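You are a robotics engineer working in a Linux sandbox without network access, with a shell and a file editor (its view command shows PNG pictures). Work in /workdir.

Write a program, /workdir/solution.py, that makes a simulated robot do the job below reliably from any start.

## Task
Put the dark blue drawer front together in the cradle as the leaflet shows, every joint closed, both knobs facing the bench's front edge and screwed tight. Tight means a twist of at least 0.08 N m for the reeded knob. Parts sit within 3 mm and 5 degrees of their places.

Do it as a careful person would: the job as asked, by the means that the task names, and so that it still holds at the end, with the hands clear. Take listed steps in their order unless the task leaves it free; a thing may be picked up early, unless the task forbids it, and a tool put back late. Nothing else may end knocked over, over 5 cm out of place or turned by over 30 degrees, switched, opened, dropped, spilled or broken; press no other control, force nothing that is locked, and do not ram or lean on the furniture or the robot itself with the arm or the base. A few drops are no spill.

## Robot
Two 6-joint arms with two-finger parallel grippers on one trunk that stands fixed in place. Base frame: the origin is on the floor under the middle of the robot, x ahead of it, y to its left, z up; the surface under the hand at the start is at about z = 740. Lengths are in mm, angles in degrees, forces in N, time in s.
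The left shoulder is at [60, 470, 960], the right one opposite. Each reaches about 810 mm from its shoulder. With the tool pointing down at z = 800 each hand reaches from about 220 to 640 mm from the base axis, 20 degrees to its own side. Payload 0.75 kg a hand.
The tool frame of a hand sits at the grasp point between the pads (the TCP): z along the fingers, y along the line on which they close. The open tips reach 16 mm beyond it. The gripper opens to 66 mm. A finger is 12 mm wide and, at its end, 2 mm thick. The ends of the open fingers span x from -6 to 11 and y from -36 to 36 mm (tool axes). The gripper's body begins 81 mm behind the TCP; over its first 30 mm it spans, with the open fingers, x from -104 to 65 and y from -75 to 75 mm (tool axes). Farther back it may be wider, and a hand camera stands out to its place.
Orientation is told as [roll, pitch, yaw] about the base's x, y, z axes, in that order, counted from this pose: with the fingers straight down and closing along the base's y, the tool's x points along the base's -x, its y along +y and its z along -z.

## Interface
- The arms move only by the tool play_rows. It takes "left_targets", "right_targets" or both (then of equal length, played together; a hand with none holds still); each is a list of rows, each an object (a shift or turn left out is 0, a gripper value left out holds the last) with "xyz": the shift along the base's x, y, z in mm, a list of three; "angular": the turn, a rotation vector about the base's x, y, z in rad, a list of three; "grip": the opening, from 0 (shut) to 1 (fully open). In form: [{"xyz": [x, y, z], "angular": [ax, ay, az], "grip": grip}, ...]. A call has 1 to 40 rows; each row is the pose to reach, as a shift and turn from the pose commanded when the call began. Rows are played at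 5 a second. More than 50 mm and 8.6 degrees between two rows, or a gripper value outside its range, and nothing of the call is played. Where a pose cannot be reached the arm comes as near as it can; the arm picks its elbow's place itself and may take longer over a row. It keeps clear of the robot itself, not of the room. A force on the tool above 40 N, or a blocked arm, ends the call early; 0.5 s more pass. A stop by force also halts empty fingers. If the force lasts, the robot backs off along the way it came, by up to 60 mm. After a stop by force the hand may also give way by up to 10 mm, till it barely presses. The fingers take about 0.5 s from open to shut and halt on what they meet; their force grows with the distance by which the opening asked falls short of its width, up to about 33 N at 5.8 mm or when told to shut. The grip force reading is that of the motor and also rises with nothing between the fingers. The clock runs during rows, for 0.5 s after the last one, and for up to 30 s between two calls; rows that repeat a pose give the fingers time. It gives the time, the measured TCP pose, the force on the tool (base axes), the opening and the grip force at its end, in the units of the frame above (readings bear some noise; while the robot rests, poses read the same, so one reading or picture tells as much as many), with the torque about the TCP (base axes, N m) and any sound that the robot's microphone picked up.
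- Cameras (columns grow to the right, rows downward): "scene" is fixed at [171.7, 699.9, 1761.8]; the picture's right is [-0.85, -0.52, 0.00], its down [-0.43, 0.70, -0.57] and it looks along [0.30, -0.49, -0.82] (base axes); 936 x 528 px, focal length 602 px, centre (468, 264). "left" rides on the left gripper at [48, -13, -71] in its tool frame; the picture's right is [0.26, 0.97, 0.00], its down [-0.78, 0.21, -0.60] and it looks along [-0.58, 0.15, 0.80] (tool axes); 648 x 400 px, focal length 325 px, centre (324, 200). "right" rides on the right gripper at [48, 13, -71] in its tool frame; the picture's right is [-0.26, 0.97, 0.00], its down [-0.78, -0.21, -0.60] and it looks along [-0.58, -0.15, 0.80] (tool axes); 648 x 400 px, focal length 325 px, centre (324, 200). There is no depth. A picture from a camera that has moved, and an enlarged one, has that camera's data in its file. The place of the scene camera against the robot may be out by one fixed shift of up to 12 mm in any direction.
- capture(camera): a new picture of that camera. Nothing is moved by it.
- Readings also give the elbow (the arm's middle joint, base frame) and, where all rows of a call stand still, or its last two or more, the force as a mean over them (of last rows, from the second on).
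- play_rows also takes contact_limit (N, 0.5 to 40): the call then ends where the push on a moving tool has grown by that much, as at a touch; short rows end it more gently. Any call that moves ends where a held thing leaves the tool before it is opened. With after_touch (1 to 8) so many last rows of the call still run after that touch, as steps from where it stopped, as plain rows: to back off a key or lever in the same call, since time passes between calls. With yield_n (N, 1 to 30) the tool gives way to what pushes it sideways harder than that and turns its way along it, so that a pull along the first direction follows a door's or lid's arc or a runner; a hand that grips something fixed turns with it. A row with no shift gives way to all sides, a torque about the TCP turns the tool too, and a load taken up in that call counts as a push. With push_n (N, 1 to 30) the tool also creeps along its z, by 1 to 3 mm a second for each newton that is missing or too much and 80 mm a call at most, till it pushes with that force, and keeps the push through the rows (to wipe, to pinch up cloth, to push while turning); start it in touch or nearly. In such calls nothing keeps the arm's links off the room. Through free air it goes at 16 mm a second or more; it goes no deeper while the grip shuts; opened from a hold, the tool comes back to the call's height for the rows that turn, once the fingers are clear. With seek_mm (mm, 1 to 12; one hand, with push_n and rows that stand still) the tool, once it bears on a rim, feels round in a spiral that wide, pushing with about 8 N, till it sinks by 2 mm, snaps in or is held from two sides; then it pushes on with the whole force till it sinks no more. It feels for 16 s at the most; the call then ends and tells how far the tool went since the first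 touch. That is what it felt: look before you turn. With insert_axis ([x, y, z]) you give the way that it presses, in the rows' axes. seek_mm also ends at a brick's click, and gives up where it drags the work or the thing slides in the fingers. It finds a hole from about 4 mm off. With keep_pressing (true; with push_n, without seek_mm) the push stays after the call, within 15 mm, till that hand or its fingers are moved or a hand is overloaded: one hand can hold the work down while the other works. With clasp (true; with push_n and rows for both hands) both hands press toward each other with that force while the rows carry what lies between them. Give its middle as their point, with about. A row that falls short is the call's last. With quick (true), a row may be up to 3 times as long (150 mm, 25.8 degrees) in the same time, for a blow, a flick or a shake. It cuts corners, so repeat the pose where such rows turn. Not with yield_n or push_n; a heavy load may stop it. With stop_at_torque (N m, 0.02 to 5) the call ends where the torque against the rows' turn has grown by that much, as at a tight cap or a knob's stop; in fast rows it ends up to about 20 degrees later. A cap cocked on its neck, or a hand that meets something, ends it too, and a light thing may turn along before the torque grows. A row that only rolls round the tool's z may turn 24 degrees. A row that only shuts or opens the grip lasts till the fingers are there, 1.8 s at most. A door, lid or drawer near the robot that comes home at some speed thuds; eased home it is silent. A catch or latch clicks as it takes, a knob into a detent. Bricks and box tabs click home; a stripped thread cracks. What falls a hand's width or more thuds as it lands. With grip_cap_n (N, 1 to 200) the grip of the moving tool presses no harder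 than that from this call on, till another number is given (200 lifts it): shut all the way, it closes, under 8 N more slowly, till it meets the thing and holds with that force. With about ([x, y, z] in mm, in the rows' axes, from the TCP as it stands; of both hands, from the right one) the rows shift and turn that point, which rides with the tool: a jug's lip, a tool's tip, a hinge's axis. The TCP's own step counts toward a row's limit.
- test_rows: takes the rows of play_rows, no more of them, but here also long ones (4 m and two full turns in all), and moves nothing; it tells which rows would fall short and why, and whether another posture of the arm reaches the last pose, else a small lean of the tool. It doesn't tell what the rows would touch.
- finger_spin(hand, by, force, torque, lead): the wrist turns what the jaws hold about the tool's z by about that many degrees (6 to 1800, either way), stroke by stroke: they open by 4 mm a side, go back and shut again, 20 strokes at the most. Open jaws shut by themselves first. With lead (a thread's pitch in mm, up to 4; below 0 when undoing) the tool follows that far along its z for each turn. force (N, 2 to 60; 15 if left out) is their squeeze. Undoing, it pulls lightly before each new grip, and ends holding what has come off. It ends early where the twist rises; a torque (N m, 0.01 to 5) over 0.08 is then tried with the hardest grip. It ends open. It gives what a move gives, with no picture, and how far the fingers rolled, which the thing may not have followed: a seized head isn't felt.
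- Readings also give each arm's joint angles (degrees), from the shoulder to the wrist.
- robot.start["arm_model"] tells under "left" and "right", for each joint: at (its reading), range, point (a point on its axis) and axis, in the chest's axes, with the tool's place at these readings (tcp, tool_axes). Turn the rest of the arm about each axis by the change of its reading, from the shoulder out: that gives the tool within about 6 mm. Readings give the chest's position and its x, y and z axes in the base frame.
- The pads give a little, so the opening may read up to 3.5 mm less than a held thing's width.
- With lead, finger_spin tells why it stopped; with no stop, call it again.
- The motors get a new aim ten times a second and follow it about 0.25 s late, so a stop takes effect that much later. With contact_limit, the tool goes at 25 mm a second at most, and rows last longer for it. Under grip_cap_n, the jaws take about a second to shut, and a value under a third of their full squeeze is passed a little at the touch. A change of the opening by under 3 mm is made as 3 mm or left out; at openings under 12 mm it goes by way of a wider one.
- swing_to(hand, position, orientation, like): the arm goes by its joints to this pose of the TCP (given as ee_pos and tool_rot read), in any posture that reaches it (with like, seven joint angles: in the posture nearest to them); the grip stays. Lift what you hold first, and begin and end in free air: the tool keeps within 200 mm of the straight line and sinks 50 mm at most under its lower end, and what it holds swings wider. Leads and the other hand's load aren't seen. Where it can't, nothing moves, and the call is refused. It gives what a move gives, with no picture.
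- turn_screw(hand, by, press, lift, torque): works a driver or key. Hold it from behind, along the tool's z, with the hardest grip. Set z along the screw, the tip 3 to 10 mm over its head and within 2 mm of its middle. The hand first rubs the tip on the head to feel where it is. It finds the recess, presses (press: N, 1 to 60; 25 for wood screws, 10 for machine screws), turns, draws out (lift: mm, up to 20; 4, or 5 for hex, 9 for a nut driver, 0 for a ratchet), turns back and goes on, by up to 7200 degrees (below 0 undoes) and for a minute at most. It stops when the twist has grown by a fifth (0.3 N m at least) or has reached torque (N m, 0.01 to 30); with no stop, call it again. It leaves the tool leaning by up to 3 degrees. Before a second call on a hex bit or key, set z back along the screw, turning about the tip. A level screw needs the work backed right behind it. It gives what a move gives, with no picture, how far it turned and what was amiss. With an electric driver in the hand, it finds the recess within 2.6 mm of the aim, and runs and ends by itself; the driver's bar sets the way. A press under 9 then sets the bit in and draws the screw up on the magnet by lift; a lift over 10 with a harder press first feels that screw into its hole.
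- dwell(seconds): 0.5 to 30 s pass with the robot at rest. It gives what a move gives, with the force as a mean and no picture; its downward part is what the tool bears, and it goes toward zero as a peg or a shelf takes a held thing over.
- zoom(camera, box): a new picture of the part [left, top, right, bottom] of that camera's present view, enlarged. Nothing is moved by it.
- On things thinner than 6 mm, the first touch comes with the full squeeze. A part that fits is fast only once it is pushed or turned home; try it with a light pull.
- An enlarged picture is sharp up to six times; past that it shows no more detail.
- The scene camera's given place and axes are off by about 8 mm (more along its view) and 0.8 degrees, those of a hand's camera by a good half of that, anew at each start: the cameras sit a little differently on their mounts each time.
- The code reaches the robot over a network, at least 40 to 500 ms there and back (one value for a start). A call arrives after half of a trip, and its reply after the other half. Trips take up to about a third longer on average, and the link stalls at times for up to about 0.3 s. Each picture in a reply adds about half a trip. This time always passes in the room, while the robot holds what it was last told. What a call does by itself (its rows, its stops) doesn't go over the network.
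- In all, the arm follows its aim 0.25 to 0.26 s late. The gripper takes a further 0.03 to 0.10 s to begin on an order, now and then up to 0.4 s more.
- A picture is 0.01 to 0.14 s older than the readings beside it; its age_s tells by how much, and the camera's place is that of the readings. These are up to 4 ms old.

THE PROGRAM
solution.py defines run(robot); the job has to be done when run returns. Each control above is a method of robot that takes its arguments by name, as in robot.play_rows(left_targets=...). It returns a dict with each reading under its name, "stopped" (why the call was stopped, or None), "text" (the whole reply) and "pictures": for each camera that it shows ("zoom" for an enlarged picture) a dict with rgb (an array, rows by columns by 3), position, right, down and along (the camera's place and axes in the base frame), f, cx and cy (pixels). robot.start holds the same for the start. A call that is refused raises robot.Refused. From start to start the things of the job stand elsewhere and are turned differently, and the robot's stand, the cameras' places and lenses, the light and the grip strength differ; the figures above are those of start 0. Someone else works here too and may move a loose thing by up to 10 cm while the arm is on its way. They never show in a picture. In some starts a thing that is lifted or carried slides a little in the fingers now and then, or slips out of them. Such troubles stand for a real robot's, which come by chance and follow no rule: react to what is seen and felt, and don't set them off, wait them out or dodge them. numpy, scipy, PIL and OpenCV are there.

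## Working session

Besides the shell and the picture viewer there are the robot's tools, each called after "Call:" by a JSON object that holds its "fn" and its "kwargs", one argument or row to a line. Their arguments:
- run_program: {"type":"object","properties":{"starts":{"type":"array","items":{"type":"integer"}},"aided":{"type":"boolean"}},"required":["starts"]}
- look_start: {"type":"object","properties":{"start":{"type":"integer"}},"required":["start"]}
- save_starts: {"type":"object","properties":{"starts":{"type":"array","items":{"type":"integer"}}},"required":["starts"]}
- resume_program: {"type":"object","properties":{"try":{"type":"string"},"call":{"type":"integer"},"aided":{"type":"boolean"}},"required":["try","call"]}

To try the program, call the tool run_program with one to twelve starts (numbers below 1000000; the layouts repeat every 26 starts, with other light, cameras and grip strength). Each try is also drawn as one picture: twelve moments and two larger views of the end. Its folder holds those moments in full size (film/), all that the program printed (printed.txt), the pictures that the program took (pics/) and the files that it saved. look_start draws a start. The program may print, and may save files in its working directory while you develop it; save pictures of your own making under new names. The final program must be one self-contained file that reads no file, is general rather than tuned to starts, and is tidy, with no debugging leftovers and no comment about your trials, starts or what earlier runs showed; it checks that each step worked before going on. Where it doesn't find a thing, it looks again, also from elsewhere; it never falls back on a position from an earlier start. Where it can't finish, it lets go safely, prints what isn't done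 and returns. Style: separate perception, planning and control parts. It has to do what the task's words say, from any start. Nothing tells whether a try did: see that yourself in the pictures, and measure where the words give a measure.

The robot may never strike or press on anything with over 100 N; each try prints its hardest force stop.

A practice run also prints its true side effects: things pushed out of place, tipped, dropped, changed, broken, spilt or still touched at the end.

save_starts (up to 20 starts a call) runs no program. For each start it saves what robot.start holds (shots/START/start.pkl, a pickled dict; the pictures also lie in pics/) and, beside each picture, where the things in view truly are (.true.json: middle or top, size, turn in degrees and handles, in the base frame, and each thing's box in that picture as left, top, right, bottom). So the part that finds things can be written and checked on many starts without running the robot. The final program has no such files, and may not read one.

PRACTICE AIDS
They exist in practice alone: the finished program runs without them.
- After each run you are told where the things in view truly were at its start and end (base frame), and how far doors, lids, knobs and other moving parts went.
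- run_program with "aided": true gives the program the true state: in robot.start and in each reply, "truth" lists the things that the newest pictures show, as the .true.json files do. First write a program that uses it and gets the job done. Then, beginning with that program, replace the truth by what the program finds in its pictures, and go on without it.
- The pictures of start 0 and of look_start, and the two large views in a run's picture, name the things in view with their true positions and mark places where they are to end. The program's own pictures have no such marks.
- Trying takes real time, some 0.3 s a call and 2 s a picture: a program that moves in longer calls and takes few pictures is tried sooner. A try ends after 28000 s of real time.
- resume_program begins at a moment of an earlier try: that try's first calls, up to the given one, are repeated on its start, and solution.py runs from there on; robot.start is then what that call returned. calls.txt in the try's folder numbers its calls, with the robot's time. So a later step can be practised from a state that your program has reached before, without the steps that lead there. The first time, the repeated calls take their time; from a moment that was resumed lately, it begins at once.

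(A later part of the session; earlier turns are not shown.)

```bash
cd /workdir && cat dev/k_job.py && sed -n 1,303p dev/d_belief.py
```

```text
# ======================================================================================
# Control: the job
# ======================================================================================


class Job(Fitter):
    """Follows the leaflet's steps."""

    PIECES_OF_WORK, SETBACKS, CORRECTIONS = 70, 16, 3

    def __init__(self, robot):
        super().__init__(robot)
        self.steps = assembly()
        self.slots, self.top = [slot for step in self.steps[1:] for slot in step], self.steps[-2][0]
        self.failures = self.reseatings = self.straightenings = 0
        self.stale, self.faults, self.moved = False, [], set()

    def take_stock(self):
        """Finds every thing's place, and which way round it lies."""
        if self.stale or self.scene.missing():
            self.stale = False
            self.survey()
        self.identify()

    def strike_out(self):
        """Opens the slots again whose parts are gone from them."""
        self.steps[0][0].thing = self.scene.cradle
        for slot in self.slots:
            if slot.thing not in self.scene.things:
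                slot.thing, slot.fast = None, False

    def move_aside(self, thing, slot=None):
        """Lays a held part down where it can be taken for a slot, or else where it is out of the way."""
        space, cradle = self.space(), self.scene.pose(self.scene.cradle)
        if not slot:
            space = built(space, [slot for slot in self.slots if slot.kind is not KNOB], cradle)
        option = Planner(space, thing, slot).resting_place(thing.holder, self.grasp_of(thing), self.is_bare)
        if not option:
            raise Setback(f"there is no room to lay the {thing.family} down")
        self.moved.add(thing)
        self.lay_down(thing, option)

    def clear_away(self, things):
        """Moves the first of some loose parts that can be taken out of the way; False if none can."""
        for thing in things:
            option = Planner(self.space(), thing).best_pick()
            if option:
                self.pick(thing, option)
                self.move_aside(thing)
                return True
        return False

    def fill(self, slots):
        """Fills one of some slots, unless a part first has to be moved away that they would shut in.

        Parts that can't be taken at a second try may have been seen wrongly, and are sought anew.
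        """
        scene, space, kind = self.scene, self.space(), slots[0].kind
        trapped = [thing for thing in scene.loose()
                   if thing not in self.moved and shut_in(space, thing, slots, scene.pose(scene.cradle))]
        parts = [thing for thing in trapped if thing.kind is kind][:1]
        stuck = [thing for thing in trapped if thing not in parts]
        if self.clear_away(stuck):
            return
        parts = parts or [thing for thing in scene.loose() if thing.kind is kind]
        options = [Option(option.cost, option.arm, option.grasp, slot=slot, thing=thing)
                   for slot, thing in itertools.product(slots, parts)
                   if (option := Planner(space, thing, slot).best_pick())]
        choice = cheapest(options)
        if stuck or not choice:
            if self.clear_away(part for thing in stuck or parts for part in obstacles(space, thing)):
                return
        if not choice:
            self.room.widen()
            for thing in parts if self.failures else ():
                scene.remove(thing)
            raise Setback(f"no part for the {slots[0].title} can be taken")
        self.pick(choice.thing, choice)
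        self.deliver(choice.thing, sorted(slots, key=lambda slot: slot is not choice.slot))

    def deliver(self, thing, slots):
        """Puts a held part into one of some slots, if need be by the other hand, or else lays it down."""
        slots = [slot for slot in slots if slot.kind is thing.kind and not slot.thing]
        for _ in range(2):
            planners = [Planner(self.space(), thing, slot) for slot in slots]
            for planner in planners:
                put = planner.put(thing.holder, self.grasp_of(thing), STRETCH)
                if put:
                    return self.insert(planner.slot, thing, put)
            meetings = (planner.handover(self.arm(thing.holder), self.grasp_of(thing)) for planner in planners)
            meeting = next(filter(None, meetings), None)
            if not meeting:
                break
            self.pass_on(thing, meeting)
        self.move_aside(thing, *slots[:1])

    def next_slots(self):
        """The slots of the first step that aren't done."""
        return next(filter(None, ([slot for slot in step if not slot.fast] for step in self.steps[1:])), [])

    def inspect(self):
        """Looks at the front from both ends; returns the slots that gape, those out of place, and its lean in mm."""
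        scene, slots = self.scene, [slot for slot in self.slots if slot.thing]
        cradle = scene.pose(scene.cradle)
        for hand, s in SIDE.items():
            points = apply(cradle, list(itertools.product([-12], (-60 * s, -180 * s), (35, 120, 200))))
            goal = self.viewpoint(hand, points, facing=unit((-1, -1.2 * s, 0.7)), nearest=220)
            self.travel(goal, FULL_OPENING) if goal else self.park(hand)
        for slot in slots:
            scene.belief.loosen(slot.thing.name, spread(0.4, 0.6))
        scene.sway()
        self.expect([self.view(hand) for hand in SIDE], self.top.thing)
        cradle, gaping, astray = scene.pose(scene.cradle), [], []
        for slot in slots:
            distance, angle = gap(scene.pose(slot.thing), slot.nominal(cradle))
            if slot.kind is RAIL and self.offsets(slot, slot.thing)[0].max() > 2.2:
                gaping.append(slot)
            if distance > (3 if slot.kind is RAIL else 4) or angle > 5 * DEG:
                astray.append(slot)
        return gaping, astray, abs(apply(inverse(cradle), scene.pose(self.top.thing)[:3, 3])[0])

    def check_front(self):
        """Inspects the front, and corrects what can be corrected; it is then inspected again."""
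        gaping, astray, lean = self.inspect()
        crooked = astray or lean > 2 or not self.settled
        if gaping and self.reseatings < self.CORRECTIONS:
            self.reseatings += 1
            self.top.fast = False
        elif crooked and not self.next_slots() and self.straightenings < self.CORRECTIONS:
            self.straightenings += 1
            self.straighten(self.top)
        else:
            self.faults = gaping + astray

    def advance(self):
        """Does the next piece of work; returns whether there is none left."""
        self.strike_out()
        for hand in SIDE:
            if self.scene.held(hand):
                self.deliver(self.scene.held(hand), self.next_slots() if self.failures < 3 else [])
                return False
        slots = self.next_slots()
        slack = next((slot for slot in slots if slot.thing), None)
        if self.stale or self.scene.missing() or self.scene.identify():
            self.take_stock()
        elif self.faults is None and self.top.fast:
            self.check_front()
        elif slack and slack.kind is KNOB:
            self.faults = None
            self.tighten(slack, self.top)
        elif slack:
            self.reseat(slack)
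        elif slots:
            self.fill(slots)
        else:
            return True
        return False

    def recover(self, trouble):
        """Forgets what has turned out to be wrong; after two failures in a row, all is looked over again."""
        print(f"Setback: {trouble}")
        self.failures += 1
        self.stale = self.failures > 1
        for hand in filter(self.scene.held, SIDE):
            self.grip(hand, 0)
            if not self.grips(hand):
                self.scene.remove(self.scene.held(hand))
        if isinstance(trouble, Lost) and trouble.thing in self.scene.loose():
            self.scene.remove(trouble.thing)
        self.sync()

    def attempt(self, work):
        """Does some work and returns its result, or None after a setback."""
        try:
            return work()
        except (Setback, self.robot.Refused, ValueError) as trouble:
            self.recover(trouble)
            return None

    def carry_out(self):
        setbacks = 0
        for _ in range(self.PIECES_OF_WORK):
            finished = self.attempt(self.advance)
            if finished is None:
                setbacks += 1
            else:
                self.failures = 0
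            if finished or setbacks == self.SETBACKS:
                break
        for thing in filter(None, map(self.scene.held, SIDE)):
            self.attempt(lambda: self.move_aside(thing))
        for hand in 2 * list(SIDE):
            self.attempt(lambda: self.park(hand))

    def report(self):
        undone = [slot.title for slot in self.slots if not slot.fast or slot in (self.faults or [])]
        if undone:
            return "Not done: " + ", ".join(undone)
        return "The drawer front is done." if self.faults is not None else "Not done: the last check"


def run(robot):
    job = Job(robot)
    job.carry_out()
    print(job.report())

# ======================================================================================
# Perception: the joint estimate of all poses and of the robot's own errors
# ======================================================================================


def as_root(sigma):
    """A root of a covariance, from standard deviations or as it is given."""
    return np.diag(sigma) if np.ndim(sigma) == 1 else sigma


def spread(turn, shift, axes=np.eye(3)):
    """A root of a pose's covariance, from its deviations (degrees and mm) about and along some axes."""
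    root = np.zeros((6, 6))
    root[:3, :3], root[3:, 3:] = axes * np.multiply(turn, DEG), axes * shift
    return root


class Belief:
    """Named values (poses or vectors) with one covariance. A pose varies by a turn and shift in its own axes."""

    def __init__(self):
        self.values, self.slots, self.cov = {}, {}, np.zeros((0, 0))

    def put(self, name, value, sigma):
        """Sets a value that owes nothing to the others."""
        self.drop(name)
        root = as_root(sigma)
        n, size = len(self.cov), len(root)
        self.values[name], self.slots[name] = value, slice(n, n + size)
        self.cov = np.pad(self.cov, (0, size))
        self.cov[n:, n:] = root @ root.T

    def drop(self, name):
        if name in self.slots:
            gone = self.slots.pop(name)
            size = gone.stop - gone.start
            del self.values[name]
            self.cov = np.delete(np.delete(self.cov, gone, 0), gone, 1)
            self.slots = {key: slice(s.start - size, s.stop - size) if s.start > gone.start else s
                          for key, s in self.slots.items()}

    def loosen(self, name, sigma):
        root = as_root(sigma)
        self.cov[self.slots[name], self.slots[name]] += root @ root.T

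    def loosen_together(self, changes):
        """Adds one doubt that changes several named values at once."""
        column = np.zeros(len(self.cov))
        for name, change in changes.items():
            column[self.slots[name]] = change
        self.cov = self.cov + np.outer(column, column)

    def turn(self, name, by):
        """Gives a pose other axes of its own."""
        slot, change = self.slots[name], twists(inverse(by))
        self.values[name] = self.values[name] @ by
        self.cov[slot, :] = change @ self.cov[slot, :]
        self.cov[:, slot] = self.cov[:, slot] @ change.T

    def fade(self, name, keep, sigma):
        """Keeps only a share of what is known of a vector that is otherwise as uncertain as sigma."""
        slot = self.slots[name]
        self.values[name] = keep * self.values[name]
        self.cov[slot, :] *= keep[:, None]
        self.cov[:, slot] *= keep
        self.loosen(name, sigma * np.sqrt(1 - keep ** 2))

    def varied(self, step):
        values = {}
        for name, value in self.values.items():
            part = step[self.slots[name]]
            values[name] = value + part if value.ndim == 1 else value @ pose(rotation(part[:3]), part[3:])
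        return values

    def state(self):
        return dict(self.values), dict(self.slots), self.cov.copy()

    def restore(self, state):
        self.values, self.slots, self.cov = dict(state[0]), dict(state[1]), state[2].copy()

    def locate(self, frame, values=None, known=None):
        """A frame's pose, and its twist for a change of each of the belief's numbers."""
        known = {} if known is None else known
        if frame not in known:
            if frame is None:
                known[frame] = np.eye(4), np.zeros((6, len(self.cov)))
            else:
                values = values or self.values
                known[frame] = frame.place(values, self.slots, *self.locate(frame.parent, values, known))
        return known[frame]

    def pose(self, frame):
        return self.locate(frame)[0]

    def relative(self, frame, against):
        """A frame's pose in another, and the rates of its turn about and shift along its own axes."""
        (T, J), (base, base_rates) = self.locate(frame), self.locate(against)
        return inverse(base) @ T, np.linalg.solve(twists(T), J - base_rates)

    def doubt(self, frame, against=None):
        """The covariance of a frame's pose in another."""
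        rates = self.relative(frame, against)[1]
        return rates @ self.cov @ rates.T

    def observe(self, frame, against, measured, sigma):
        """Takes in a measurement of a frame's pose in another."""
        T, rates = self.relative(frame, against)
        error = inverse(T) @ measured
        gain = self.cov @ rates.T @ np.linalg.inv(rates @ self.cov @ rates.T + as_root(sigma) @ as_root(sigma).T)
        self.values = self.varied(gain @ np.r_[rotation_vector(error[:3, :3]), error[:3, 3]])
        self.cov = self.cov - gain @ rates @ self.cov
        self.cov = (self.cov + self.cov.T) / 2


class Frame:
    """A frame that stands in its parent (None: the base) at a pose of the belief."""

    def __init__(self, name, parent=None):
        self.name, self.parent = name, parent

    def place(self, values, slots, T, J):
        T, J = T @ values[self.name], J.copy()
        J[:, slots[self.name]] += twists(T)
        return T, J


class Fixed:
    """A frame at a known pose in its parent."""

    def __init__(self, T, parent=None):
        self.T, self.parent = T, parent

    def place(self, values, slots, T, J):
        return T @ self.T, J


class ToolFrame:
    """The true tool frame of an arm at some joint readings.

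    The arm's errors are offsets and give of the joints and a shift of the shoulder; `play` names
    the small errors of the joints that change with every move.
    """

    ERRORS = np.r_[np.array([0.9, 0.5, 0.5, 2.6, 0.8, 1.4]) * DEG, np.array([0.05, 0.12, 0.5, 0.4]) * DEG, 3, 3, 3]
    PLAY = np.array([0.06, 0.06, 0.08, 0.14, 0.08, 0.14]) * DEG
    parent = None

    def __init__(self, hand, play, q, torques):
        self.hand, self.play, self.q, self.torques = hand, play, q, torques

    def slack(self, values, torques):
        """How far the joints truly are from their readings."""
        errors = values[self.hand]
        return errors[:6] + np.r_[0, errors[6:10], 0] * torques + values[self.play]

    def place(self, values, slots, T, J):
        posture = Posture(self.hand, self.q + self.slack(values, self.torques))
        rates, J = posture.twists(), J.copy()
        J[:, slots[self.hand]] = np.c_[rates, (rates * self.torques)[:, 1:5], np.eye(6)[:, 3:]]
        J[:, slots[self.play]] = rates
        return shifted(posture.tool, values[self.hand][10:]), J


class View:
    """A picture with its camera's frame and the (frame, shape) pairs of all that may show in it."""

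    def __init__(self, picture, camera, bodies):
        self.picture, self.camera, self.bodies = picture, camera, bodies

    def with_bodies(self, bodies):
        return View(self.picture, self.camera, self.bodies + bodies)


class Fit:
    """Moves the belief till the edges of the wanted frames lie on the edges in the views."""

    INDEPENDENT_POINTS = 30

    def __init__(self, belief, views, wanted, spacing=9):
        self.belief, self.views, self.wanted, self.spacing = belief, views, wanted, spacing
        self.prior = np.linalg.inv(belief.cov)
        self.root = np.linalg.cholesky(belief.cov)
        self.step = np.zeros(len(belief.cov))
        self.information = self.prior
        self.counts = {frame: np.zeros(2) for frame in wanted}

    def run(self, sweep=True):
        self._sample()
        if sweep and self._sweep([[0, 1, 2]], 50):
            self._sample()
            self._sweep([[k] for k in range(6)], 97)
            self._sample()
        for reach, tolerances in ((8, (4.0, 2.5, 1.5)), (4, (1.2, 0.8, 0.7))):
            if reach == 4:
                self._sample()
            for edges in self.edges:
                edges.search(reach, self.spacing)
            for tolerance in tolerances:
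                self._descend(tolerance)
        return self

    def reach_out(self):
        """Draws the belief toward edges that lie far off, as the ends of long things may."""
        for tolerances in ((16, 12), (8, 6)):
            self._sample()
            for edges in self.edges:
                edges.search(tolerances[0] + 6, self.spacing)
            for tolerance in tolerances:
                self._descend(tolerance)
        return self

    def total(self):
        """The numbers of all strong edge points that were found and that were expected."""
        return sum(self.counts.values(), np.zeros(2))

    def support(self, frame):
        """The share of a frame's expected strong edge points that were found in place, and their number."""
        found, expected = self.counts[frame]
        return found / max(expected, 1), expected

    def surprise(self):
        """The square of how far the fit has moved the belief, in standard deviations."""
        return self.step @ self.prior @ self.step

    def accept(self):
        self.belief.values = self.belief.varied(self.step)
        cov = np.linalg.inv(self.information)
        self.belief.cov = (cov + cov.T) / 2

    def _placed(self):
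        values, known = self.belief.varied(self.step), {}
        return lambda frame: self.belief.locate(frame, values, known)

    def _sample(self):
        locate = self._placed()
        self.seen, self.edges = [], []
        for view in self.views:
            wanted = [b for b, (frame, _) in enumerate(view.bodies) if frame in self.wanted]
            placed = [(locate(frame)[0], shape) for frame, shape in view.bodies]
            edges = Edges(view.picture, locate(view.camera)[0], placed, wanted, self.spacing)
            if len(edges.body):
                self.seen.append(view)
                self.edges.append(edges)

    def _linearise(self, view, edges, locate):
        numbers = np.unique(edges.body)
        camera, camera_rate = locate(view.camera)
        shift, rates = edges.linearise(camera, {b: locate(view.bodies[b][0])[0] for b in numbers})
        return shift, rates, {b: locate(view.bodies[b][0])[1] - camera_rate for b in numbers}

    def _sweep(self, groups, percentile):
        """Tries a grid along each group of the belief's most telling doubts; False if they are too small for that.

        A grid is fine enough for the given percentile of the points.
        """
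        locate, movers = self._placed(), []
        for view, edges in zip(self.seen, self.edges):
            _, rates, relative = self._linearise(view, edges, locate)
            mover = np.zeros((len(rates), 2, len(self.step)))
            for b, J in relative.items():
                mover[edges.body == b] = rates[edges.body == b] @ (J @ self.root)
            movers.append(mover)
        if sum(map(len, movers)) < 6:
            return False
        across = np.vstack([np.einsum("nc,nck->nk", e.normal, m) for e, m in zip(self.edges, movers)])
        modes = np.linalg.svd(across, full_matrices=False)[2][:6]
        moves = np.abs(across @ modes.T)
        sizes = np.maximum(np.percentile(moves, percentile, axis=0), np.sqrt((moves ** 2).mean(0))) + 1e-6
        if sizes.max() < 2:
            return False
        start, best = modes @ np.linalg.solve(self.root, self.step), np.zeros(6)
        for group in groups:
            pitch = max(1.5, (np.prod(np.maximum(6 * sizes[group], 2)) / 2500) ** (1 / len(group)))
            ticks = [np.arange(-int(3 * s / pitch), int(3 * s / pitch) + 1) * pitch / s if k in group else [best[k]]
                     for k, s in enumerate(sizes)]
            grid = np.array(list(itertools.product(*ticks)))
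            grid = grid[(grid[:, group] ** 2).sum(1) < 10]
            score = sum(edges.agreement(np.einsum("nck,gk->ngc", mover @ modes.T, grid), 0.8 + pitch * 0.8)
                        for edges, mover in zip(self.edges, movers))
            best = grid[np.argmax(score / len(across) - 0.002 * ((grid + start) ** 2).sum(1))]
        self.step = self.step + self.root @ (best @ modes)
        return True

    def _descend(self, tolerance):
        locate = self._placed()
        information, pull = self.prior.copy(), -self.prior @ self.step
        self.counts = {frame: np.zeros(2) for frame in self.wanted}
        for view, edges in zip(self.seen, self.edges):
            shift, rates, relative = self._linearise(view, edges, locate)
            rows = np.einsum("nc,nck->nk", edges.normal, rates)
            noise = np.hypot(0.4, edges.blur * edges.picture.f / edges.depth)
            ways, trust = edges.misfit(shift, np.hypot(tolerance, 2 * noise))
            weight = trust / noise ** 2
            for b, J in relative.items():
                own = edges.body == b
                weighted = rows[own].T * weight[own] * min(1, self.INDEPENDENT_POINTS / own.sum())
                information += J.T @ (weighted @ rows[own]) @ J
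                pull += J.T @ (weighted @ ways[own])
                self.counts[view.bodies[b][0]] += (trust[own & edges.sure] > 0.2).sum(), (own & edges.sure).sum()
        self.information = information
        self.step = self.step + np.linalg.solve(information, pull)
```

```bash
cd /workdir && sed -n 1,330p dev/f_scene.py
```

```text
# ======================================================================================
# Perception: the scene as it is known
# ======================================================================================


class Thing:
    """A thing of the job. It lies loose, is held by a hand, or is placed in the cradle."""

    def __init__(self, name, family, kind):
        self.name, self.family, self.kind, self.frame = name, family, kind, Frame(name)
        self.holder, self.grasp, self.placed = None, None, False
        self.grooves, self.identified = {}, family in ("cradle", "knob")


class Scene:
    """The things, the arms' true postures and the cameras' true places."""

    NUMBERS = {"rail": 2, "panel": 2, "upright": 3, "cradle": 1, "knob": 2}
    SCENE_CAMERA, HAND_CAMERA = spread(0.8, (10, 10, 16)), spread(0.4, (2.8, 2.8, 4.5))
    PROOF = {"rail": 0.65, "panel": 0.65, "upright": 0.65, "cradle": 0.65, "knob": 0.52}

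    def __init__(self, start):
        self.belief, self.things, self.fallen = Belief(), [], set()
        self.names, self.balances = itertools.count(), {}
        self.tools, self.opening, self.q = {}, {}, {}
        for hand in SIDE:
            self.belief.put(hand, np.zeros(13), ToolFrame.ERRORS)
            self.belief.put(hand + " play", np.zeros(6), ToolFrame.PLAY)
            self.belief.put(hand + " camera", nominal_mount(hand), self.HAND_CAMERA)
            self.tools[hand] = ToolFrame(hand, hand + " play", joint_angles(hand, tool_reading(start, hand)), 0)
        self.belief.put("scene camera", camera_reading(start["pictures"]["scene"]), self.SCENE_CAMERA)

    def read(self, q, opening):
        """Takes in the arms' readings."""
        self.opening = dict(opening)
        for hand, tool in self.tools.items():
            travel = np.abs(q[hand] - tool.q)
            if travel.max() > 0.2 * DEG:
                self.belief.fade(tool.play, np.exp(-travel / (8 * DEG) - travel.max()), ToolFrame.PLAY)
                self.belief.loosen(hand, 0.02 * np.sqrt(min(travel.max(), 1)) * ToolFrame.ERRORS)
            tool.q, tool.torques = q[hand], Posture(hand, q[hand]).weight_torques(*self.load(hand))

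    @property
    def cradle(self):
        return next((thing for thing in self.things if thing.kind is CRADLE), None)

    def held(self, hand):
        return next((thing for thing in self.things if thing.holder == hand), None)

    def load(self, hand):
        thing = self.held(hand)
        return (thing.kind.mass, self.belief.values[thing.name][:3, 3]) if thing else (0.0, np.zeros(3))

    def pose(self, thing):
        return self.belief.pose(thing.frame)

    def tool(self, hand):
        return self.belief.pose(self.tools[hand])

    def camera(self, name):
        return Frame(name + " camera", self.tools.get(name))

    def readings_for(self, hand, tool):
        """The joint readings at which the tool truly has this pose; None if it is out of reach."""
        q = joint_angles(hand, shifted(tool, -self.belief.values[hand][10:]))
        if q is None:
            return None
        return q - self.tools[hand].slack(self.belief.values, Posture(hand, q).weight_torques(*self.load(hand)))

    def loose(self, family=None):
        return [t for t in self.things if not (t.placed or t.holder) and family in (None, t.family)]

    def missing(self):
        return [family for family, number in self.NUMBERS.items()
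                if sum(thing.family == family for thing in self.things) < number]

    def add(self, family, kind, T, sigma):
        thing = Thing(f"{family} {next(self.names)}", family, kind)
        self.belief.put(thing.name, T, sigma)
        self.things.append(thing)
        return thing

    def remove(self, thing):
        """Forgets a thing, and whatever sits on it."""
        for child in [t for t in self.things if t.frame.parent is thing.frame]:
            self.remove(child)
        if thing.holder or thing.placed:
            self.fallen.add(thing.family)
        self.things.remove(thing)
        self.belief.drop(thing.name)

    def turn(self, thing, by):
        """Gives a held thing other axes, in which it looks the same."""
        self.belief.turn(thing.name, by)
        thing.grasp = thing.grasp.turned(inverse(by))

    def attach(self, thing, parent, T, sigma):
        thing.frame.parent = parent
        self.belief.put(thing.name, T, sigma)

    def hold(self, hand, thing, grasp):
        """Notes that a hand has shut on a thing, which squares it and centres it between the pads."""
        T = self.belief.relative(thing.frame, self.tools[hand])[0]
        closing, spot = T[:3, :3] @ grasp.tool[:3, 1], apply(T, grasp.tool[:3, 3])
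        if thing.kind is KNOB or grasp.swivels:
            closing, spot = unit(EY - T[1, 0] * T[:3, 0]), apply(T, grasp.tool[0, 3] * EX)
        square = rotation(cross(closing, EY))
        T = pose(square @ T[:3, :3], square @ (T[:3, 3] - spot) + spot * (1, 0, 1))
        thing.holder, thing.grasp, thing.placed = hand, grasp, False
        self.attach(thing, self.tools[hand], T, spread((1.2, 1.5, 1.2), (1.5, 0.8, 1.5), T[:3, :3].T))

    def let_go(self, thing):
        """Notes that a thing now rests on the bench."""
        thing.holder = thing.grasp = None
        self.attach(thing, None, self.pose(thing), spread(1, 1.2))

    def seat(self, thing, base, offset):
        """Notes that a thing now sits in its joint on another, though perhaps not quite home."""
        thing.holder, thing.grasp, thing.placed = None, None, True
        self.attach(thing, base.frame, offset, spread(0.6, (0.5, 0.7, 2.5)))

    def frame_parts(self):
        """The rail that sits in the cradle, followed by the parts that sit on it."""
        rails = [t for t in self.things if t.placed and t.frame.parent is self.cradle.frame]
        return rails + [t for t in self.things if any(t.frame.parent is rail.frame for rail in rails)]

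    def sway(self, touched=True):
        """Notes that the front may have leant over in its cradle, and its parts a little in their joints.

        Till the top rail is on, it stands up again by itself when it isn't touched.
        """
        def lean(things, degrees, height):
            twist, values = degrees * DEG * np.r_[EY, cross(height * EZ, EY)], self.belief.values
            self.belief.loosen_together({t.name: np.linalg.solve(twists(values[t.name]), twist) for t in things})

        if not self.frame_parts():
            return
        rail, *parts = self.frame_parts()
        closed = any(part.kind is RAIL for part in parts)
        play = 0.25 if closed else 0.6
        lean([rail], 1.2 if touched and not closed else 3.0, PLATE + 10)
        if not closed:
            self.belief.observe(rail.frame, self.cradle.frame, self._flat(rail),
                                spread((200, 1.3 if touched else 0.35, 200), 200))
        for group in [parts] + [[part] for part in parts]:
            lean(group, 0.6 * play, RAIL_HEIGHT / 2 - 5)
        for part in parts:
            self.belief.loosen(part.name, play * spread((0, 0.3, 0.5), (0.6, 0, 0)))
            self.belief.observe(part.frame, rail.frame, self._flat(part),
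                                play * spread((200, 1.5, 1.5), (2.5, 200, 200)))

    def _flat(self, part):
        """The pose of a part of the front on its base, if it lay exactly in the plane of that base."""
        T = self.belief.values[part.name]
        return pose(rotation(cross(T[:3, 0] * T[0, 0], EX)) @ T[:3, :3], T[:3, 3] * (0, 1, 1))

    def _doubt_lean(self, views):
        """Takes a front that seems to lean to stand upright after all, if some views bear that out better."""
        parts, leaning = self.frame_parts(), self.belief.state()
        if parts and abs(self.belief.values[parts[0].name][0, 2]) > 2.5 * DEG:
            found = self.fit(views, self.things).total()[0]
            self.belief.values.update({part.name: self._flat(part) for part in parts})
            if self.fit(views, self.things).total()[0] <= 1.03 * found:
                self.belief.restore(leaning)

    # Views

    def robot_bodies(self, tools):
        bodies = []
        for hand, tool in tools.items():
            posture = Posture(hand, tool.q)
            bodies += [(Fixed(pose(None, side * self.opening[hand] / 2 * EY), tool), shape)
                       for side, shape in FINGERS.items()]
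            bodies += [(tool, HAND_BODY), (Fixed(posture.fore_frame), FOREARM_BODY),
                       (Fixed(posture.upper_frame), UPPER_ARM_BODY)]
        return bodies + [(None, ROBOT_BASE), (None, BENCH_TOP)]

    def view(self, camera, raw, zoomed=False, lasting=False):
        """A view of a new picture. A lasting one stays valid when the arms have moved on."""
        picture = Picture(raw, self.balances.get(camera) if zoomed else None)
        self.balances[camera] = picture.balance
        tools = self.tools
        if lasting:
            tools = {hand: ToolFrame(hand, tool.play, tool.q, tool.torques) for hand, tool in tools.items()}
            if camera in tools:
                tools[camera].play = f"past play {next(self.names)}"
                self.belief.put(tools[camera].play, np.zeros(6), ToolFrame.PLAY)
        return View(picture, Frame(camera + " camera", tools.get(camera)), self.robot_bodies(tools))

    def forget_views(self):
        for name in [name for name in self.belief.values if name.startswith("past play")]:
            self.belief.drop(name)

    def bodies(self):
        return [(thing.frame, thing.kind.shape) for thing in self.things]

    def fit(self, views, things, sweep=True):
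        bodies = self.bodies()
        return Fit(self.belief, [view.with_bodies(bodies) for view in views], [t.frame for t in things]).run(sweep)

    def place_camera(self, hand, views):
        """Finds where a hand's camera truly sits, from the fingers that it sees; False if they don't fit well.

        A fit may take the rim of a finger's hollow for its outline, so that with the starkest outline counts.
        """
        name, results = hand + " camera", []
        views = [view for view in views if view.camera.name == name]
        fingers = [frame for view in views for frame, shape in view.bodies
                   if shape in FINGERS.values() and frame.parent is view.camera.parent]
        for aside, ahead in itertools.product((0, 6 * EX, -6 * EX, 6 * EY, -6 * EY), (0, 10 * EZ, -10 * EZ)):
            self.belief.values[name] = nominal_mount(hand) @ pose(None, aside + ahead)
            for scale in (1.0, 0.3):
                self.belief.put(name, self.belief.values[name], scale * self.HAND_CAMERA)
                fit = Fit(self.belief, views, fingers, 12).run()
                fit.accept()
            self.belief.loosen(name, spread(0.1, 0.3))
            results.append((sum(edges.contrast() for edges in fit.edges), fit.total(), self.belief.state()))
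        _, (found, expected), state = max(results, key=lambda result: result[0])
        self.belief.restore(state)
        return found > 0.75 * expected

    def track(self, views, watched):
        """Takes in some views; returns those of the watched things that they don't show where they should be."""
        self._doubt_lean(views)
        rest = [thing for thing in self.things if thing not in watched]
        fit = self.fit(views, rest)
        found, expected = fit.total()
        if found >= 0.5 * expected:
            fit.accept()
            for thing in [thing for thing in self.loose() if thing in rest]:
                share, count = fit.support(thing.frame)
                if share < 0.25 and 20 < count < found and not self._follow(views, thing):
                    self.remove(thing)
        return [thing for thing in watched if not self._follow(views, thing)]

    def _follow(self, views, thing):
        """Finds a thing again that may have slid a little, slid by more, or been turned."""
        before, usual = self.belief.state(), None
        best = (0.35 if thing.holder else 0.5, None)
        for start, size, handicap, enough in list(self._guesses(thing)):
            if best[0] > enough:
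                break
            self.belief.values[thing.name] = before[0][thing.name] @ start
            self.belief.loosen(thing.name, self._slide_doubt(thing, size))
            fit = self.fit(views, [thing])
            found, expected = fit.counts[thing.frame]
            usual = expected if usual is None else usual
            score = found / max(expected, usual, 1) - handicap * (1 + 30 / (found + 10))
            score -= np.clip(0.003 * (fit.surprise() - 20), 0, 0.12)
            if usual <= 8:
                score = bool(thing.holder or thing.placed) - handicap
            if score > best[0]:
                fit.accept()
                best = (score, self.belief.state())
            self.belief.restore(before)
        self.belief.restore(best[1] or before)
        return bool(best[1])

    def _guesses(self, thing):
        """Where a thing may be: a move in its axes, a doubt, a handicap, and the score that makes it needless."""
        yield np.eye(4), 0.4, 0, 1
        yield np.eye(4), 5, 0.045, 0.93
        if thing.kind is PANEL and not thing.identified and (not thing.holder or thing.grasp.swivels):
            yield pose(rot_x(np.pi / 2)), 5, 0.06, 0.91
        if thing.kind is KNOB and thing in self.loose():
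            T = self.pose(thing)
            yield from ((inverse(T) @ there, 4, 0.07 + 0.03 * propped(there), 0.78) for there in tumbled(KNOB, T))
            return
        pivots = [pose(R) for R in (rot_z(np.pi / 2), np.eye(3), rot_x(np.pi / 2))]
        if thing.holder:
            pivots = [inverse(self.belief.values[thing.name]) @ PAD_SPOT] + pivots[:thing.grasp.swivels]
        angles = (15, -15, 30, -30, 45, -45, 60, -60)
        for angle, pivot in itertools.product(angles if thing.holder else angles[:2], pivots):
            yield pivot @ pose(rot_y(angle * DEG)) @ inverse(pivot), 5, 0.15, 0.6

    def _slide_doubt(self, thing, size):
        if not thing.holder:
            turn, shift = (0.4, 0.4, 1), 1
            if thing.kind is KNOB and not thing.placed:
                turn, shift = (2.5, (1, 1, 0.5)) if propped(self.pose(thing)) else ((0.2, 0.2, 2), (1, 1, 0.2))
            return size * spread(turn, shift, self.pose(thing)[:3, :3].T)
        axes = self.belief.values[thing.name][:3, :3].T
        root = spread((0.3 * size, size, 0.3 * size), (size, 0.2 * size, size), axes)
        rocks = thing.kind is KNOB
        return np.c_[root, spread(size * np.array([2 * thing.grasp.swivels, rocks, rocks]), 0)]

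    # Telling parts apart

    @staticmethod
    def narrow_face(thing, side):
        """A narrow long face of a rail or upright: its normal and a grid of points across and along it."""
        normal, along = (side * EZ, 130 * EY) if thing.family == "rail" else (side * EY, 40 * EZ)
        return normal, 22.5 * normal + np.arange(-8, 9)[:, None, None] * EX + np.linspace(-1, 1, 15)[:, None] * along

    def read_grooves(self, view, thing):
        """Notes for each narrow face that the view shows well whether it has the dark stripe of a groove."""
        T, camera = self.pose(thing), self.belief.pose(view.camera)
        placed = [(self.belief.pose(frame), shape) for frame, shape in self.bodies() + view.bodies]
        for side in (-1, 1):
            normal, points = self.narrow_face(thing, side)
            pixels, depth = view.picture.pixels(camera, apply(T, points))
            lips = pixels[[0, -1]].reshape(-1, 2)
            met = first_hits(camera[:3, 3], view.picture.rays(camera, lips), placed)[0]
            shown = ((np.abs(met - depth[[0, -1]].ravel()) < 2) & view.picture.shows(lips, 2)).reshape(2, -1).all(0)
            sight = apply(inverse(T), camera[:3, 3]) - points[8]
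            shown &= np.abs(sight[:, 0]) < 1.6 * sight @ normal
            shown &= np.linalg.norm(pixels[0] - pixels[-1], axis=1) > 11
            if shown.sum() >= 4:
                profile = view.picture.read(pixels[:, shown])[..., 0].mean(1)
                dip = min(profile[k] / min(profile[1:k].max(), profile[k + 1:-1].max()) for k in range(4, 13))
                thing.grooves.setdefault(side, []).append(dip)

    def grooved(self, thing, side):
        """Whether a narrow face has a groove; None if that isn't known."""
        dip = np.median(thing.grooves.get(side, [0.6]))
        return None if 0.5 < dip < 0.7 else bool(dip < 0.6)

    def identify(self):
        """Settles each rail's and upright's kind and which way round it lies; returns the faces still to be seen."""
        unseen = []
        for thing in self.loose("rail") + self.loose("upright"):
            faces = {side: self.grooved(thing, side) for side in (-1, 1)}
            kinds = [t.kind for t in self.things if t.family == "upright" and t is not thing and t.identified]
            one_groove = thing.family == "rail" or MUNTIN in kinds or False in faces.values()
            if thing.identified:
                continue
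            if thing.family == "upright" and (all(faces.values()) or kinds.count(STILE) == 2):
                thing.kind, thing.identified = MUNTIN, True
```

```bash
cd /workdir && sed -n 330,530p dev/f_scene.py; cat dev/i_hands.py
```

```text
                thing.kind, thing.identified = MUNTIN, True
            elif one_groove and faces[-1] != faces[1]:
                thing.kind, thing.identified = RAIL if thing.family == "rail" else STILE, True
                if faces[-1] or faces[1] is False:
                    self.belief.turn(thing.name, HALF_TURN_X)
            else:
                unseen += [(thing, side) for side in (-1, 1) if faces[side] is None or faces[-1] is faces[1] is False]
                continue
            return self.identify()
        return unseen

    # Finding things

    def bench_map(self, views):
        sights = []
        for view in views:
            camera = self.belief.pose(view.camera)
            placed = [(self.belief.pose(frame), shape) for frame, shape in view.bodies + self.bodies()
                      if shape is not BENCH_TOP and shape is not CRADLE.shape]
            sights.append((view.picture, camera, silhouette(view.picture, camera, placed)))
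        return BenchMap(sights)

    def relax(self, share):
        """Forgets a share of what is known of the cameras and of where things are."""
        for hand in SIDE:
            self.belief.loosen(hand, share * ToolFrame.ERRORS)
        self.belief.loosen("scene camera", share * self.SCENE_CAMERA)
        for thing in self.things:
            if thing.frame.parent is None:
                self.belief.loosen(thing.name, share * self._rest_doubt(thing.family, self.pose(thing), 5, 12))

    def align(self, view):
        """Corrects a camera's pose by the things known so far; False if it belies them, None if it shows too little."""
        fit = self.fit([view], self.things)
        found, expected = fit.total()
        if found < max(0.65 * expected, 25):
            return None if expected < 40 else False
        fit.accept()
        self.relax(0.1)
        return True

    def survey(self, views):
        """Finds what is missing; returns the views that agree. In an empty scene each camera leads till all do."""
        if self.things:
            self._doubt_lean(views)
            return self._take_in(views, "scene")
        start, results = self.belief.state(), []
        for lead in ("scene", *SIDE):
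            self.things = []
            self.belief.restore(start)
            tied = self._take_in(views if lead == "scene" else views[::-1], lead)
            totals = [self.fit([view], self.things, False).total() for view in views]
            agreement = min((found / expected for found, expected in totals if expected > 120), default=0)
            results.append((agreement - 0.03 * len(self.missing()), tied, self.things, self.belief.state()))
            if agreement > 0.85:
                break
        _, tied, self.things, state = max(results, key=lambda result: result[0])
        self.belief.restore(state)
        return tied

    def _take_in(self, views, lead):
        """Takes in each view once known things tie it to the others, or else on trust, the lead camera's first."""
        tied, rest = [], sorted(views, key=lambda view: view.camera.name != lead + " camera")
        while rest:
            verdicts = {view: self.align(view) for view in rest}
            blank = [view for view in rest if verdicts[view] is None]
            fresh = [view for view in rest if verdicts[view]] or blank[:1 if self.missing() else None]
            if not fresh:
                break
            tied, rest = tied + fresh, [view for view in rest if view not in fresh]
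            self._refit(tied)
            self.discover(tied if self.things else fresh)
        self._refit(tied)
        if self.missing():
            self.discover(tied, thorough=True)
            self._refit(tied)
        self._review(tied)
        return tied

    def start_over(self):
        """Forgets the loose things, an empty cradle, and what they have taught about the cameras."""
        for thing in self.loose():
            self.remove(thing)
        if self.things == [self.cradle]:
            self.remove(self.cradle)
        self.relax(1.0)

    def _review(self, views):
        """Seeks anew each part that the views bear out poorly; it stays as it was unless it then fits better.

        A placed part has to be found elsewhere for that.
        """
        fit = self.fit(views, self.things, False)
        for thing in [thing for thing in self.things if thing.kind is not CRADLE and not thing.holder]:
            share, count = fit.support(thing.frame)
            enough = 0.4 if thing.placed else self.PROOF[thing.family] + 0.25
            if thing in self.things and count > 10 and share < enough:
                things, state, T = list(self.things), self.belief.state(), self.pose(thing)
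                self.remove(thing)
                self._refit(views)
                self.discover(views, thorough=thing.placed or thing.family in self.fallen)
                again = self._refit(views)
                shares = [again.support(t.frame)[0] for t in self.loose(thing.family)
                          if t not in things and not (thing.placed and gap(self.pose(t), T)[0] < 15)]
                if max(shares, default=0) < share + 0.05:
                    self.things = things
                    self.belief.restore(state)

    def _refit(self, views):
        """Fits everything anew to some views, and forgets the loose things that they don't bear out."""
        self.relax(0.5 * bool(self.things))
        fit = self.fit(views, self.things, False)
        wide = Fit(self.belief, fit.views, fit.wanted).reach_out().run(False)
        fit = max(fit, wide, key=lambda fit: fit.total()[0])
        fit.accept()
        for thing in self.loose():
            share, count = fit.support(thing.frame)
            belied = share < self.PROOF[thing.family] + 0.05 and count > 8
            if belied or not self._on_bench(thing.kind, self.pose(thing)):
                self.remove(thing)
        return fit

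    def discover(self, views, thorough=False):
        """Looks for all missing things in some views, the large ones first; if thorough, also for tumbled ones."""
        for family in self.missing():
            while family in self.missing():
                best = (self.PROOF[family], None)
                for kind, T, slant in self._candidates(self.bench_map(views), family, thorough):
                    for turn in (0, np.pi / 2) if kind is PANEL else (0,):
                        tried = self._try(views, family, kind, T @ pose(rot_x(turn)), slant)
                        best = max(best, tried, key=lambda result: result[0])
                    if best[0] > 0.93:
                        break
                if best[1] is None:
                    break
                self._adopt(views[0].camera, family, *best[1:])

    def _candidates(self, bench, family, thorough):
        """Kinds and poses that a missing thing may have, the likeliest first, each with the doubt of its slant."""
        matches = sorted(((score, pattern.kind, T) for pattern in PATTERNS[family]
                          for score, T in bench.match(pattern, 3) if score > pattern.least),
                         key=lambda match: -match[0])
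        yield from ((kind, T, 0) for _, kind, T in matches)
        for slant in [1] * (family == "knob" and family in self.fallen) + [5] * (thorough and family != "cradle"):
            yield from ((kind, there, slant) for _, kind, T in matches[:3] for there in tumbled(kind, T)
                        if slant > 1 or not propped(there))

    @staticmethod
    def _rest_doubt(family, T, turn, shift, slant=0):
        tilt, up = np.maximum({"panel": (5, 6), "cradle": (0.02, 0.05)}.get(family, (0.5, 0.5)), slant)
        return spread((tilt, tilt, turn), (shift, shift, up), T[:3, :3].T)

    def _try(self, views, family, kind, T, slant):
        """How well a thing fits the views when it lies about like this: a score, its kind, pose and doubt."""
        before = self.belief.state()
        self.belief.cov *= 0.02
        turn = 10 if kind is KNOB else 2.5 + slant / 2
        thing = self.add(family, kind, T, self._rest_doubt(family, T, turn, 3.5 + slant / 3, slant))
        fit = self.fit(views, [thing]).run(False)
        fit.accept()
        share, count = fit.support(thing.frame)
        T, doubt = self.pose(thing), np.linalg.cholesky(self.belief.doubt(thing.frame))
        self.things.remove(thing)
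        self.belief.restore(before)
        sunk = max(BENCH_Z - 3 - apply(T, kind.shape.points)[:, 2].min(), 0)
        score = share * count / (count + 2) - (0.03 + 0.03 * (family not in self.fallen) + 0.01 * sunk) * np.sqrt(slant)
        possible = self._on_bench(kind, T) and (kind is CRADLE or not self._occupied(kind, T))
        return score * possible, kind, T, doubt

    def _adopt(self, camera, family, kind, T, doubt):
        """Takes in a new thing, whose pose is known as that camera sees it."""
        thing = self.add(family, kind, T, self._rest_doubt(family, T, 15, 80))
        thing.placed = kind is CRADLE
        self.belief.observe(thing.frame, camera, inverse(self.belief.pose(camera)) @ T,
                            np.c_[2 * doubt, spread((3, 3, 0), (0, 0, 30), T[:3, :3].T)])
        self._lay_flat(thing)

    @staticmethod
    def _on_bench(kind, T):
        return apply(T, kind.probes)[:, 0].mean() > BENCH_FRONT - 3

    def _occupied(self, kind, T):
        """Whether a part at this pose would have its core in another one, or reach well into the cradle."""
        def inside(points, thing, blocks, depth):
            points = apply(inverse(self.pose(thing)) @ T, points)
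            return any((np.abs(points - centre) < half - depth).all(1).any() for centre, half in blocks)

        core = (kind.probes + kind.blocks[0][0]) / 2
        return any(inside(kind.probes, thing, CRADLE.blocks, 5) if thing.kind is CRADLE
                   else inside(core, thing, thing.kind.blocks[:1], 0) for thing in self.things)

    def _lay_flat(self, thing):
        """Takes a part that lies nearly flat on the bench to lie exactly so."""
        T = self.pose(thing)
        up = np.round(T[2, :3])
        if T[2, :3] @ up > np.cos(1.5 * DEG) and np.abs(up).sum() == 1:
            flat = pose(rotation(cross(T[:3, :3] @ up, EZ)) @ T[:3, :3], T[:3, 3])
            height = apply(flat, thing.kind.probes)[:, 2].min() - BENCH_Z
            if abs(height) < 2.5:
                self.belief.observe(thing.frame, None, shifted(flat, -height * EZ),
                                    spread((0.2, 0.2, 40), (50, 50, 0.3), T[:3, :3].T))


# ======================================================================================
# Control: moving and looking
# ======================================================================================


class Setback(Exception):
    """Something didn't go as planned."""


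class Lost(Setback):
    """A part isn't where it was taken to be."""

    def __init__(self, thing):
        super().__init__(f"the {thing.family} isn't where it should be")
        self.thing = thing


class Hands:
    """Moves the arms through the scene and keeps the scene up to date."""

    def __init__(self, robot):
        self.robot, self.arms, self.scene = robot, Arms(robot), Scene(robot.start)
        self.lenses = {camera: Picture(raw) for camera, raw in robot.start["pictures"].items()}
        self.leaflet, self.bare, self.steadying, self.settled = None, None, None, True
        self.room = Room(np.mean([tool_reading(robot.start, hand)[1, 3] for hand in SIDE]))
        self.sync()

    def sync(self):
        self.scene.read(self.arms.q, self.arms.opening)
        for hand, drive in self.arms.drives.items():
            drive.load = self.scene.load(hand)

    def arm(self, hand):
        """The arm as it truly stands."""
        scene, thing = self.scene, self.scene.held(hand)
        tool, values = scene.tools[hand], scene.belief.values
        cargo = (thing.kind, values[thing.name]) if thing else ()
        return Arm(hand, tool.q + tool.slack(values, tool.torques), values[hand][10:], scene.opening[hand], *cargo)

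    def space(self):
        things = {thing: self.scene.pose(thing) for thing in self.scene.things if not thing.holder}
        for thing in self.scene.loose():
            sunk = BENCH_Z - apply(things[thing], thing.kind.shape.points)[:, 2].min()
            things[thing] = shifted(things[thing], max(sunk, 0) * EZ)
        return Workspace(things, [self.arm(hand) for hand in SIDE], self.room)

    def grips(self, hand):
        """Whether the fingers' opening bears out that the hand holds something."""
        thing = self.scene.held(hand)
        return bool(thing) and self.scene.opening[hand] > max(thing.grasp.width - 5, 1.2)

    # Moves

    def follow(self, paths, opening=None, **options):
        """Plays paths of joint readings. A stop is a setback, unless the arm only falls a little short of the end."""
        stopped = self.arms.follow(paths, dict.fromkeys(paths, opening), **options)
        self.sync()
        for hand in paths:
            if self.scene.held(hand) and not self.grips(hand):
                raise Lost(self.scene.held(hand))
        left = max(np.abs(path[-1] - self.arms.q[hand]).max() for hand, path in paths.items())
        if stopped and not (stopped == Arms.SHORT and left < 5 * DEG):
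            raise Setback(f"the arm was stopped: {stopped}")

    def travel(self, goal, opening=None):
        """Takes an arm through free air to a posture, with the other one out of its way."""
        if not goal:
            raise Setback("a pose is out of reach")
        hand = goal.hand
        busy = self.scene.held(other(hand)) or self.steadying == other(hand)
        for margin in [AT_WORK + 3] if busy else [IN_TRANSIT, AT_WORK]:
            arm, space = self.arm(hand), self.space()
            arm = arm.holding(max(arm.opening, opening or 0), arm.kind, arm.hold)
            spare = np.minimum(space.with_arms().clearance(arm.at(goal.q)), margin)
            route = (space.clearance(arm.at(goal.q)) >= spare).all() and space.route(arm, goal.q)
            if route:
                slack = arm.q - self.arms.q[hand]
                path = [q - slack for q in joint_path(arm.q, route, 38 if arm.kind else 50)]
                return self.follow({hand: path}, opening)
            if margin is IN_TRANSIT:
                self.park(other(hand))
        raise Setback(f"there is no way for the {hand} arm")

    def park(self, hand):
        arm = self.arm(hand)
        goal = arm.reaching(pose(TOOL_DOWN, (300, shoulder(hand)[1], 1030)))
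        if np.abs(goal.q - arm.q).max() < 3 * DEG:
            return
        route = self.space().route(arm, goal.q)
        if not route:
            raise Setback(f"the {hand} arm can't get clear")
        self.follow({hand: [q - arm.q + self.arms.q[hand] for q in joint_path(arm.q, route, 50)]})

    def line(self, hand, tools, stride):
        """Joint readings along straight lines through some tool poses."""
        path, start = [], self.scene.tool(hand)
        for end in tools:
            distance, angle = gap(start, end)
            count = int(max(distance, 200 * angle) / stride) + 1
            path += [self.scene.readings_for(hand, blend(start, end, k / count)) for k in range(1, count + 1)]
            start = end
        if any(q is None for q in path) or np.abs(np.diff([self.arms.q[hand]] + path, axis=0)).max() > 30 * DEG:
            raise Setback(f"the {hand} arm can't reach")
        return path

    def glide(self, hand, *tools, stride=12, **options):
        self.follow({hand: self.line(hand, tools, stride)}, **options)

    def settle(self, hand, tool, points, tolerance, ways=(), tries=5):
        """Brings some points (in tool axes) to within a tolerance of a tool pose; along `ways`, thrice that."""
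        weights = np.eye(3) - sum(np.outer(way, way) for way in ways) * 2 / 3
        for attempt in range(tries):
            miss = np.linalg.norm((apply(self.scene.tool(hand), points) - apply(tool, points)) @ weights, axis=1).max()
            if miss < tolerance * (1 + 0.2 * attempt):
                return
            self.glide(hand, tool)

    def press(self, hand, tool, force, stride=6):
        """Goes toward a pose in touch with something, and presses there with a force."""
        path = self.line(hand, [tool], stride)
        lead = self.arms.drives[hand].lead(path[-1], force, tool[:3, 3])
        self.follow({hand: path + [path[-1] + lead]}, free=False)

    def ease(self, hand):
        """Takes the push off the arm where it stands."""
        self.arms.drives[hand].q = self.arms.q[hand]
        self.follow({hand: [self.arms.q[hand]]}, free=False)

    def grip(self, hand, opening):
        """Opens or shuts the fingers. A stop by force halts them, so they are then told once more."""
        for _ in range(2):
            if not self.arms.play({hand: [self.arms.drives[hand].aim] * 2}, {hand: opening}, grip_cap_n=HARDEST_GRIP):
                break
        self.sync()

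    # Looks

    def view(self, camera, focus=None, lasting=False):
        """A new view; it is enlarged to the points in focus if they are small in it."""
        if focus is not None:
            lens = self.lenses[camera]
            pixels, depth = lens.pixels(self.scene.belief.pose(self.scene.camera(camera)), focus)
            size = lens.size * max((np.ptp(pixels, axis=0) + 90 * lens.f / abs(depth.mean())) / lens.size).clip(0.2, 1)
            corner = np.clip((pixels.min(0) + pixels.max(0) - size) / 2, 0, lens.size - size)
            if size[0] < 0.75 * lens.size[0]:
                raw = self.robot.zoom(camera=camera, box=np.r_[corner, corner + size].astype(int).tolist())
                return self.scene.view(camera, raw["pictures"]["zoom"], True, lasting)
        return self.scene.view(camera, self.robot.capture(camera=camera)["pictures"][camera], False, lasting)

    def expect(self, views, thing):
        """Takes in some views, which must show a thing about where it is taken to be."""
        before = self.scene.pose(thing)
        if self.scene.track(views, [thing]):
            raise Lost(thing)
        if gap(before, self.scene.pose(thing))[1] > (65 if thing.holder or thing.placed else 25) * DEG:
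            raise Setback(f"the {thing.family} is turned otherwise than it seemed to be")

    def hidden_share(self, arm, eye, points):
        """The share of some points that a camera on this arm, in another posture, wouldn't see."""
        scene = self.scene
        tools = {**scene.tools, arm.hand: ToolFrame(arm.hand, arm.hand + " play",
                                                    arm.q - self.arm(arm.hand).q + self.arms.q[arm.hand], 0)}
        placed = [(scene.belief.pose(frame), shape) for frame, shape in scene.bodies() + scene.robot_bodies(tools)]
        depth = first_hits(eye, points - eye, placed)[0]
        camera = arm.tool @ scene.belief.values[arm.hand + " camera"]
        lens = self.lenses[arm.hand]
        pixels, ahead = lens.pixels(camera, points)
        return np.mean((depth < 1 - 6 / np.linalg.norm(points - eye, axis=1)) | ~lens.shows(pixels, 10) | (ahead < 0))

    def viewpoint(self, hand, points, avoid=(), **wishes):
        space, mount = self.space(), self.scene.belief.values[hand + " camera"]
        return viewpoint(space.with_arms(*space.arms, *avoid), self.arm(hand), mount, points,
                         lambda arm, eye: self.hidden_share(arm, eye, points), **wishes)

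    def lookout(self, hand, x, y, turn):
        """The arm over a spot of its half of the bench, or as near to that as it comes from its own side."""
        axes = rot_z(turn * SIDE[hand]) @ rot_y(12 * DEG) @ TOOL_DOWN
        tools = (pose(axes, (x, self.room.middle - SIDE[hand] * (y + more), 1030)) for more in range(0, 150, 25))
        return next(filter(None, map(self.arm(hand).reaching, tools)), None)

    def survey(self):
        """Looks over the whole bench with all three cameras, till everything is found."""
        scene, views = self.scene, []
        for attempt, stops in enumerate((((330, 470), (330, 300), (330, 150)), ((280, 220), (400, 400)),
                                         ((420, 170), (280, 520)))):
            for x, y in stops:
                goals = {hand: goal for hand in SIDE if (goal := self.lookout(hand, x, y, 0.3 * attempt))}
                if scene.things:
                    for goal in goals.values():
                        self.travel(goal, None if scene.held(goal.hand) else FULL_OPENING)
                else:
                    self.follow({hand: joint_path(self.arms.q[hand], [goal.q], 50) for hand, goal in goals.items()})
                views += [self.view(camera, lasting=True) for camera in ["scene"] * (y != 300) + list(SIDE)]
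            placed = scene.things or all([scene.place_camera(hand, views) for hand in SIDE])
            if not placed and attempt < 2:
                continue
            tied = scene.survey(views)
            if not scene.missing():
                break
            if len(tied) < len(views) / 2:
                scene.start_over()
        for view, thing in itertools.product(tied, scene.loose("rail") + scene.loose("upright")):
            if not thing.identified:
                scene.read_grooves(view, thing)
        bench = scene.bench_map(tied)
        self.bare = bench.bare(apply(scene.pose(t), t.kind.probes) for t in scene.loose() if t.kind is not PANEL)
        scene.forget_views()
        if scene.missing():
            raise Setback("not found: " + ", ".join(scene.missing()))
        if self.leaflet is None:
            self.leaflet = bench.leaflet()
            used = np.vstack([apply(scene.pose(thing), thing.kind.probes) for thing in scene.things])
            self.room = Room(scene.pose(scene.cradle)[1, 3], self.leaflet, used)

    def is_bare(self, points):
        """Whether the bench under some points was seen to be empty."""
        cells = BenchMap.cells(points)
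        return bool((cells >= 0).all() and (cells < self.bare.shape).all() and self.bare[cells[:, 0], cells[:, 1]].all()
                    and points[:, 0].min() > BENCH_FRONT + 5)

    def identify(self):
        """Looks at the narrow faces of rails and uprights till it is known which is which and where the grooves are."""
        scene, tried = self.scene, []
        while unseen := scene.identify():
            def order(face):
                return tried.count(face), (scene.pose(face[0])[:3, :3] @ scene.narrow_face(*face)[0]) @ (1, 0, -2)

            thing, side = face = min(unseen, key=order)
            if tried.count(face) > 1:
                raise Setback(f"the groove of the {thing.family} can't be made out")
            tried.append(face)
            T, (normal, points) = scene.pose(thing), scene.narrow_face(thing, side)
            normal, points = T[:3, :3] @ normal, apply(T, points[::16, 3:12:2].reshape(-1, 3))
            hands = sorted((hand for hand in SIDE if not scene.held(hand)), key=lambda hand: SIDE[hand] * T[1, 3])
            goals = (self.viewpoint(hand, points, facing=unit(normal + 0.5 * EZ),
                                    suits=lambda way: abs(way @ T[:3, 0]) < 1.45 * way @ normal) for hand in hands)
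            goal = next(filter(None, goals), None)
            if goal:
                self.travel(goal, FULL_OPENING)
                view = self.view(goal.hand)
                self.expect([view], thing)
                for part in scene.loose("rail") + scene.loose("upright"):
                    if not part.identified:
                        scene.read_grooves(view, part)
```

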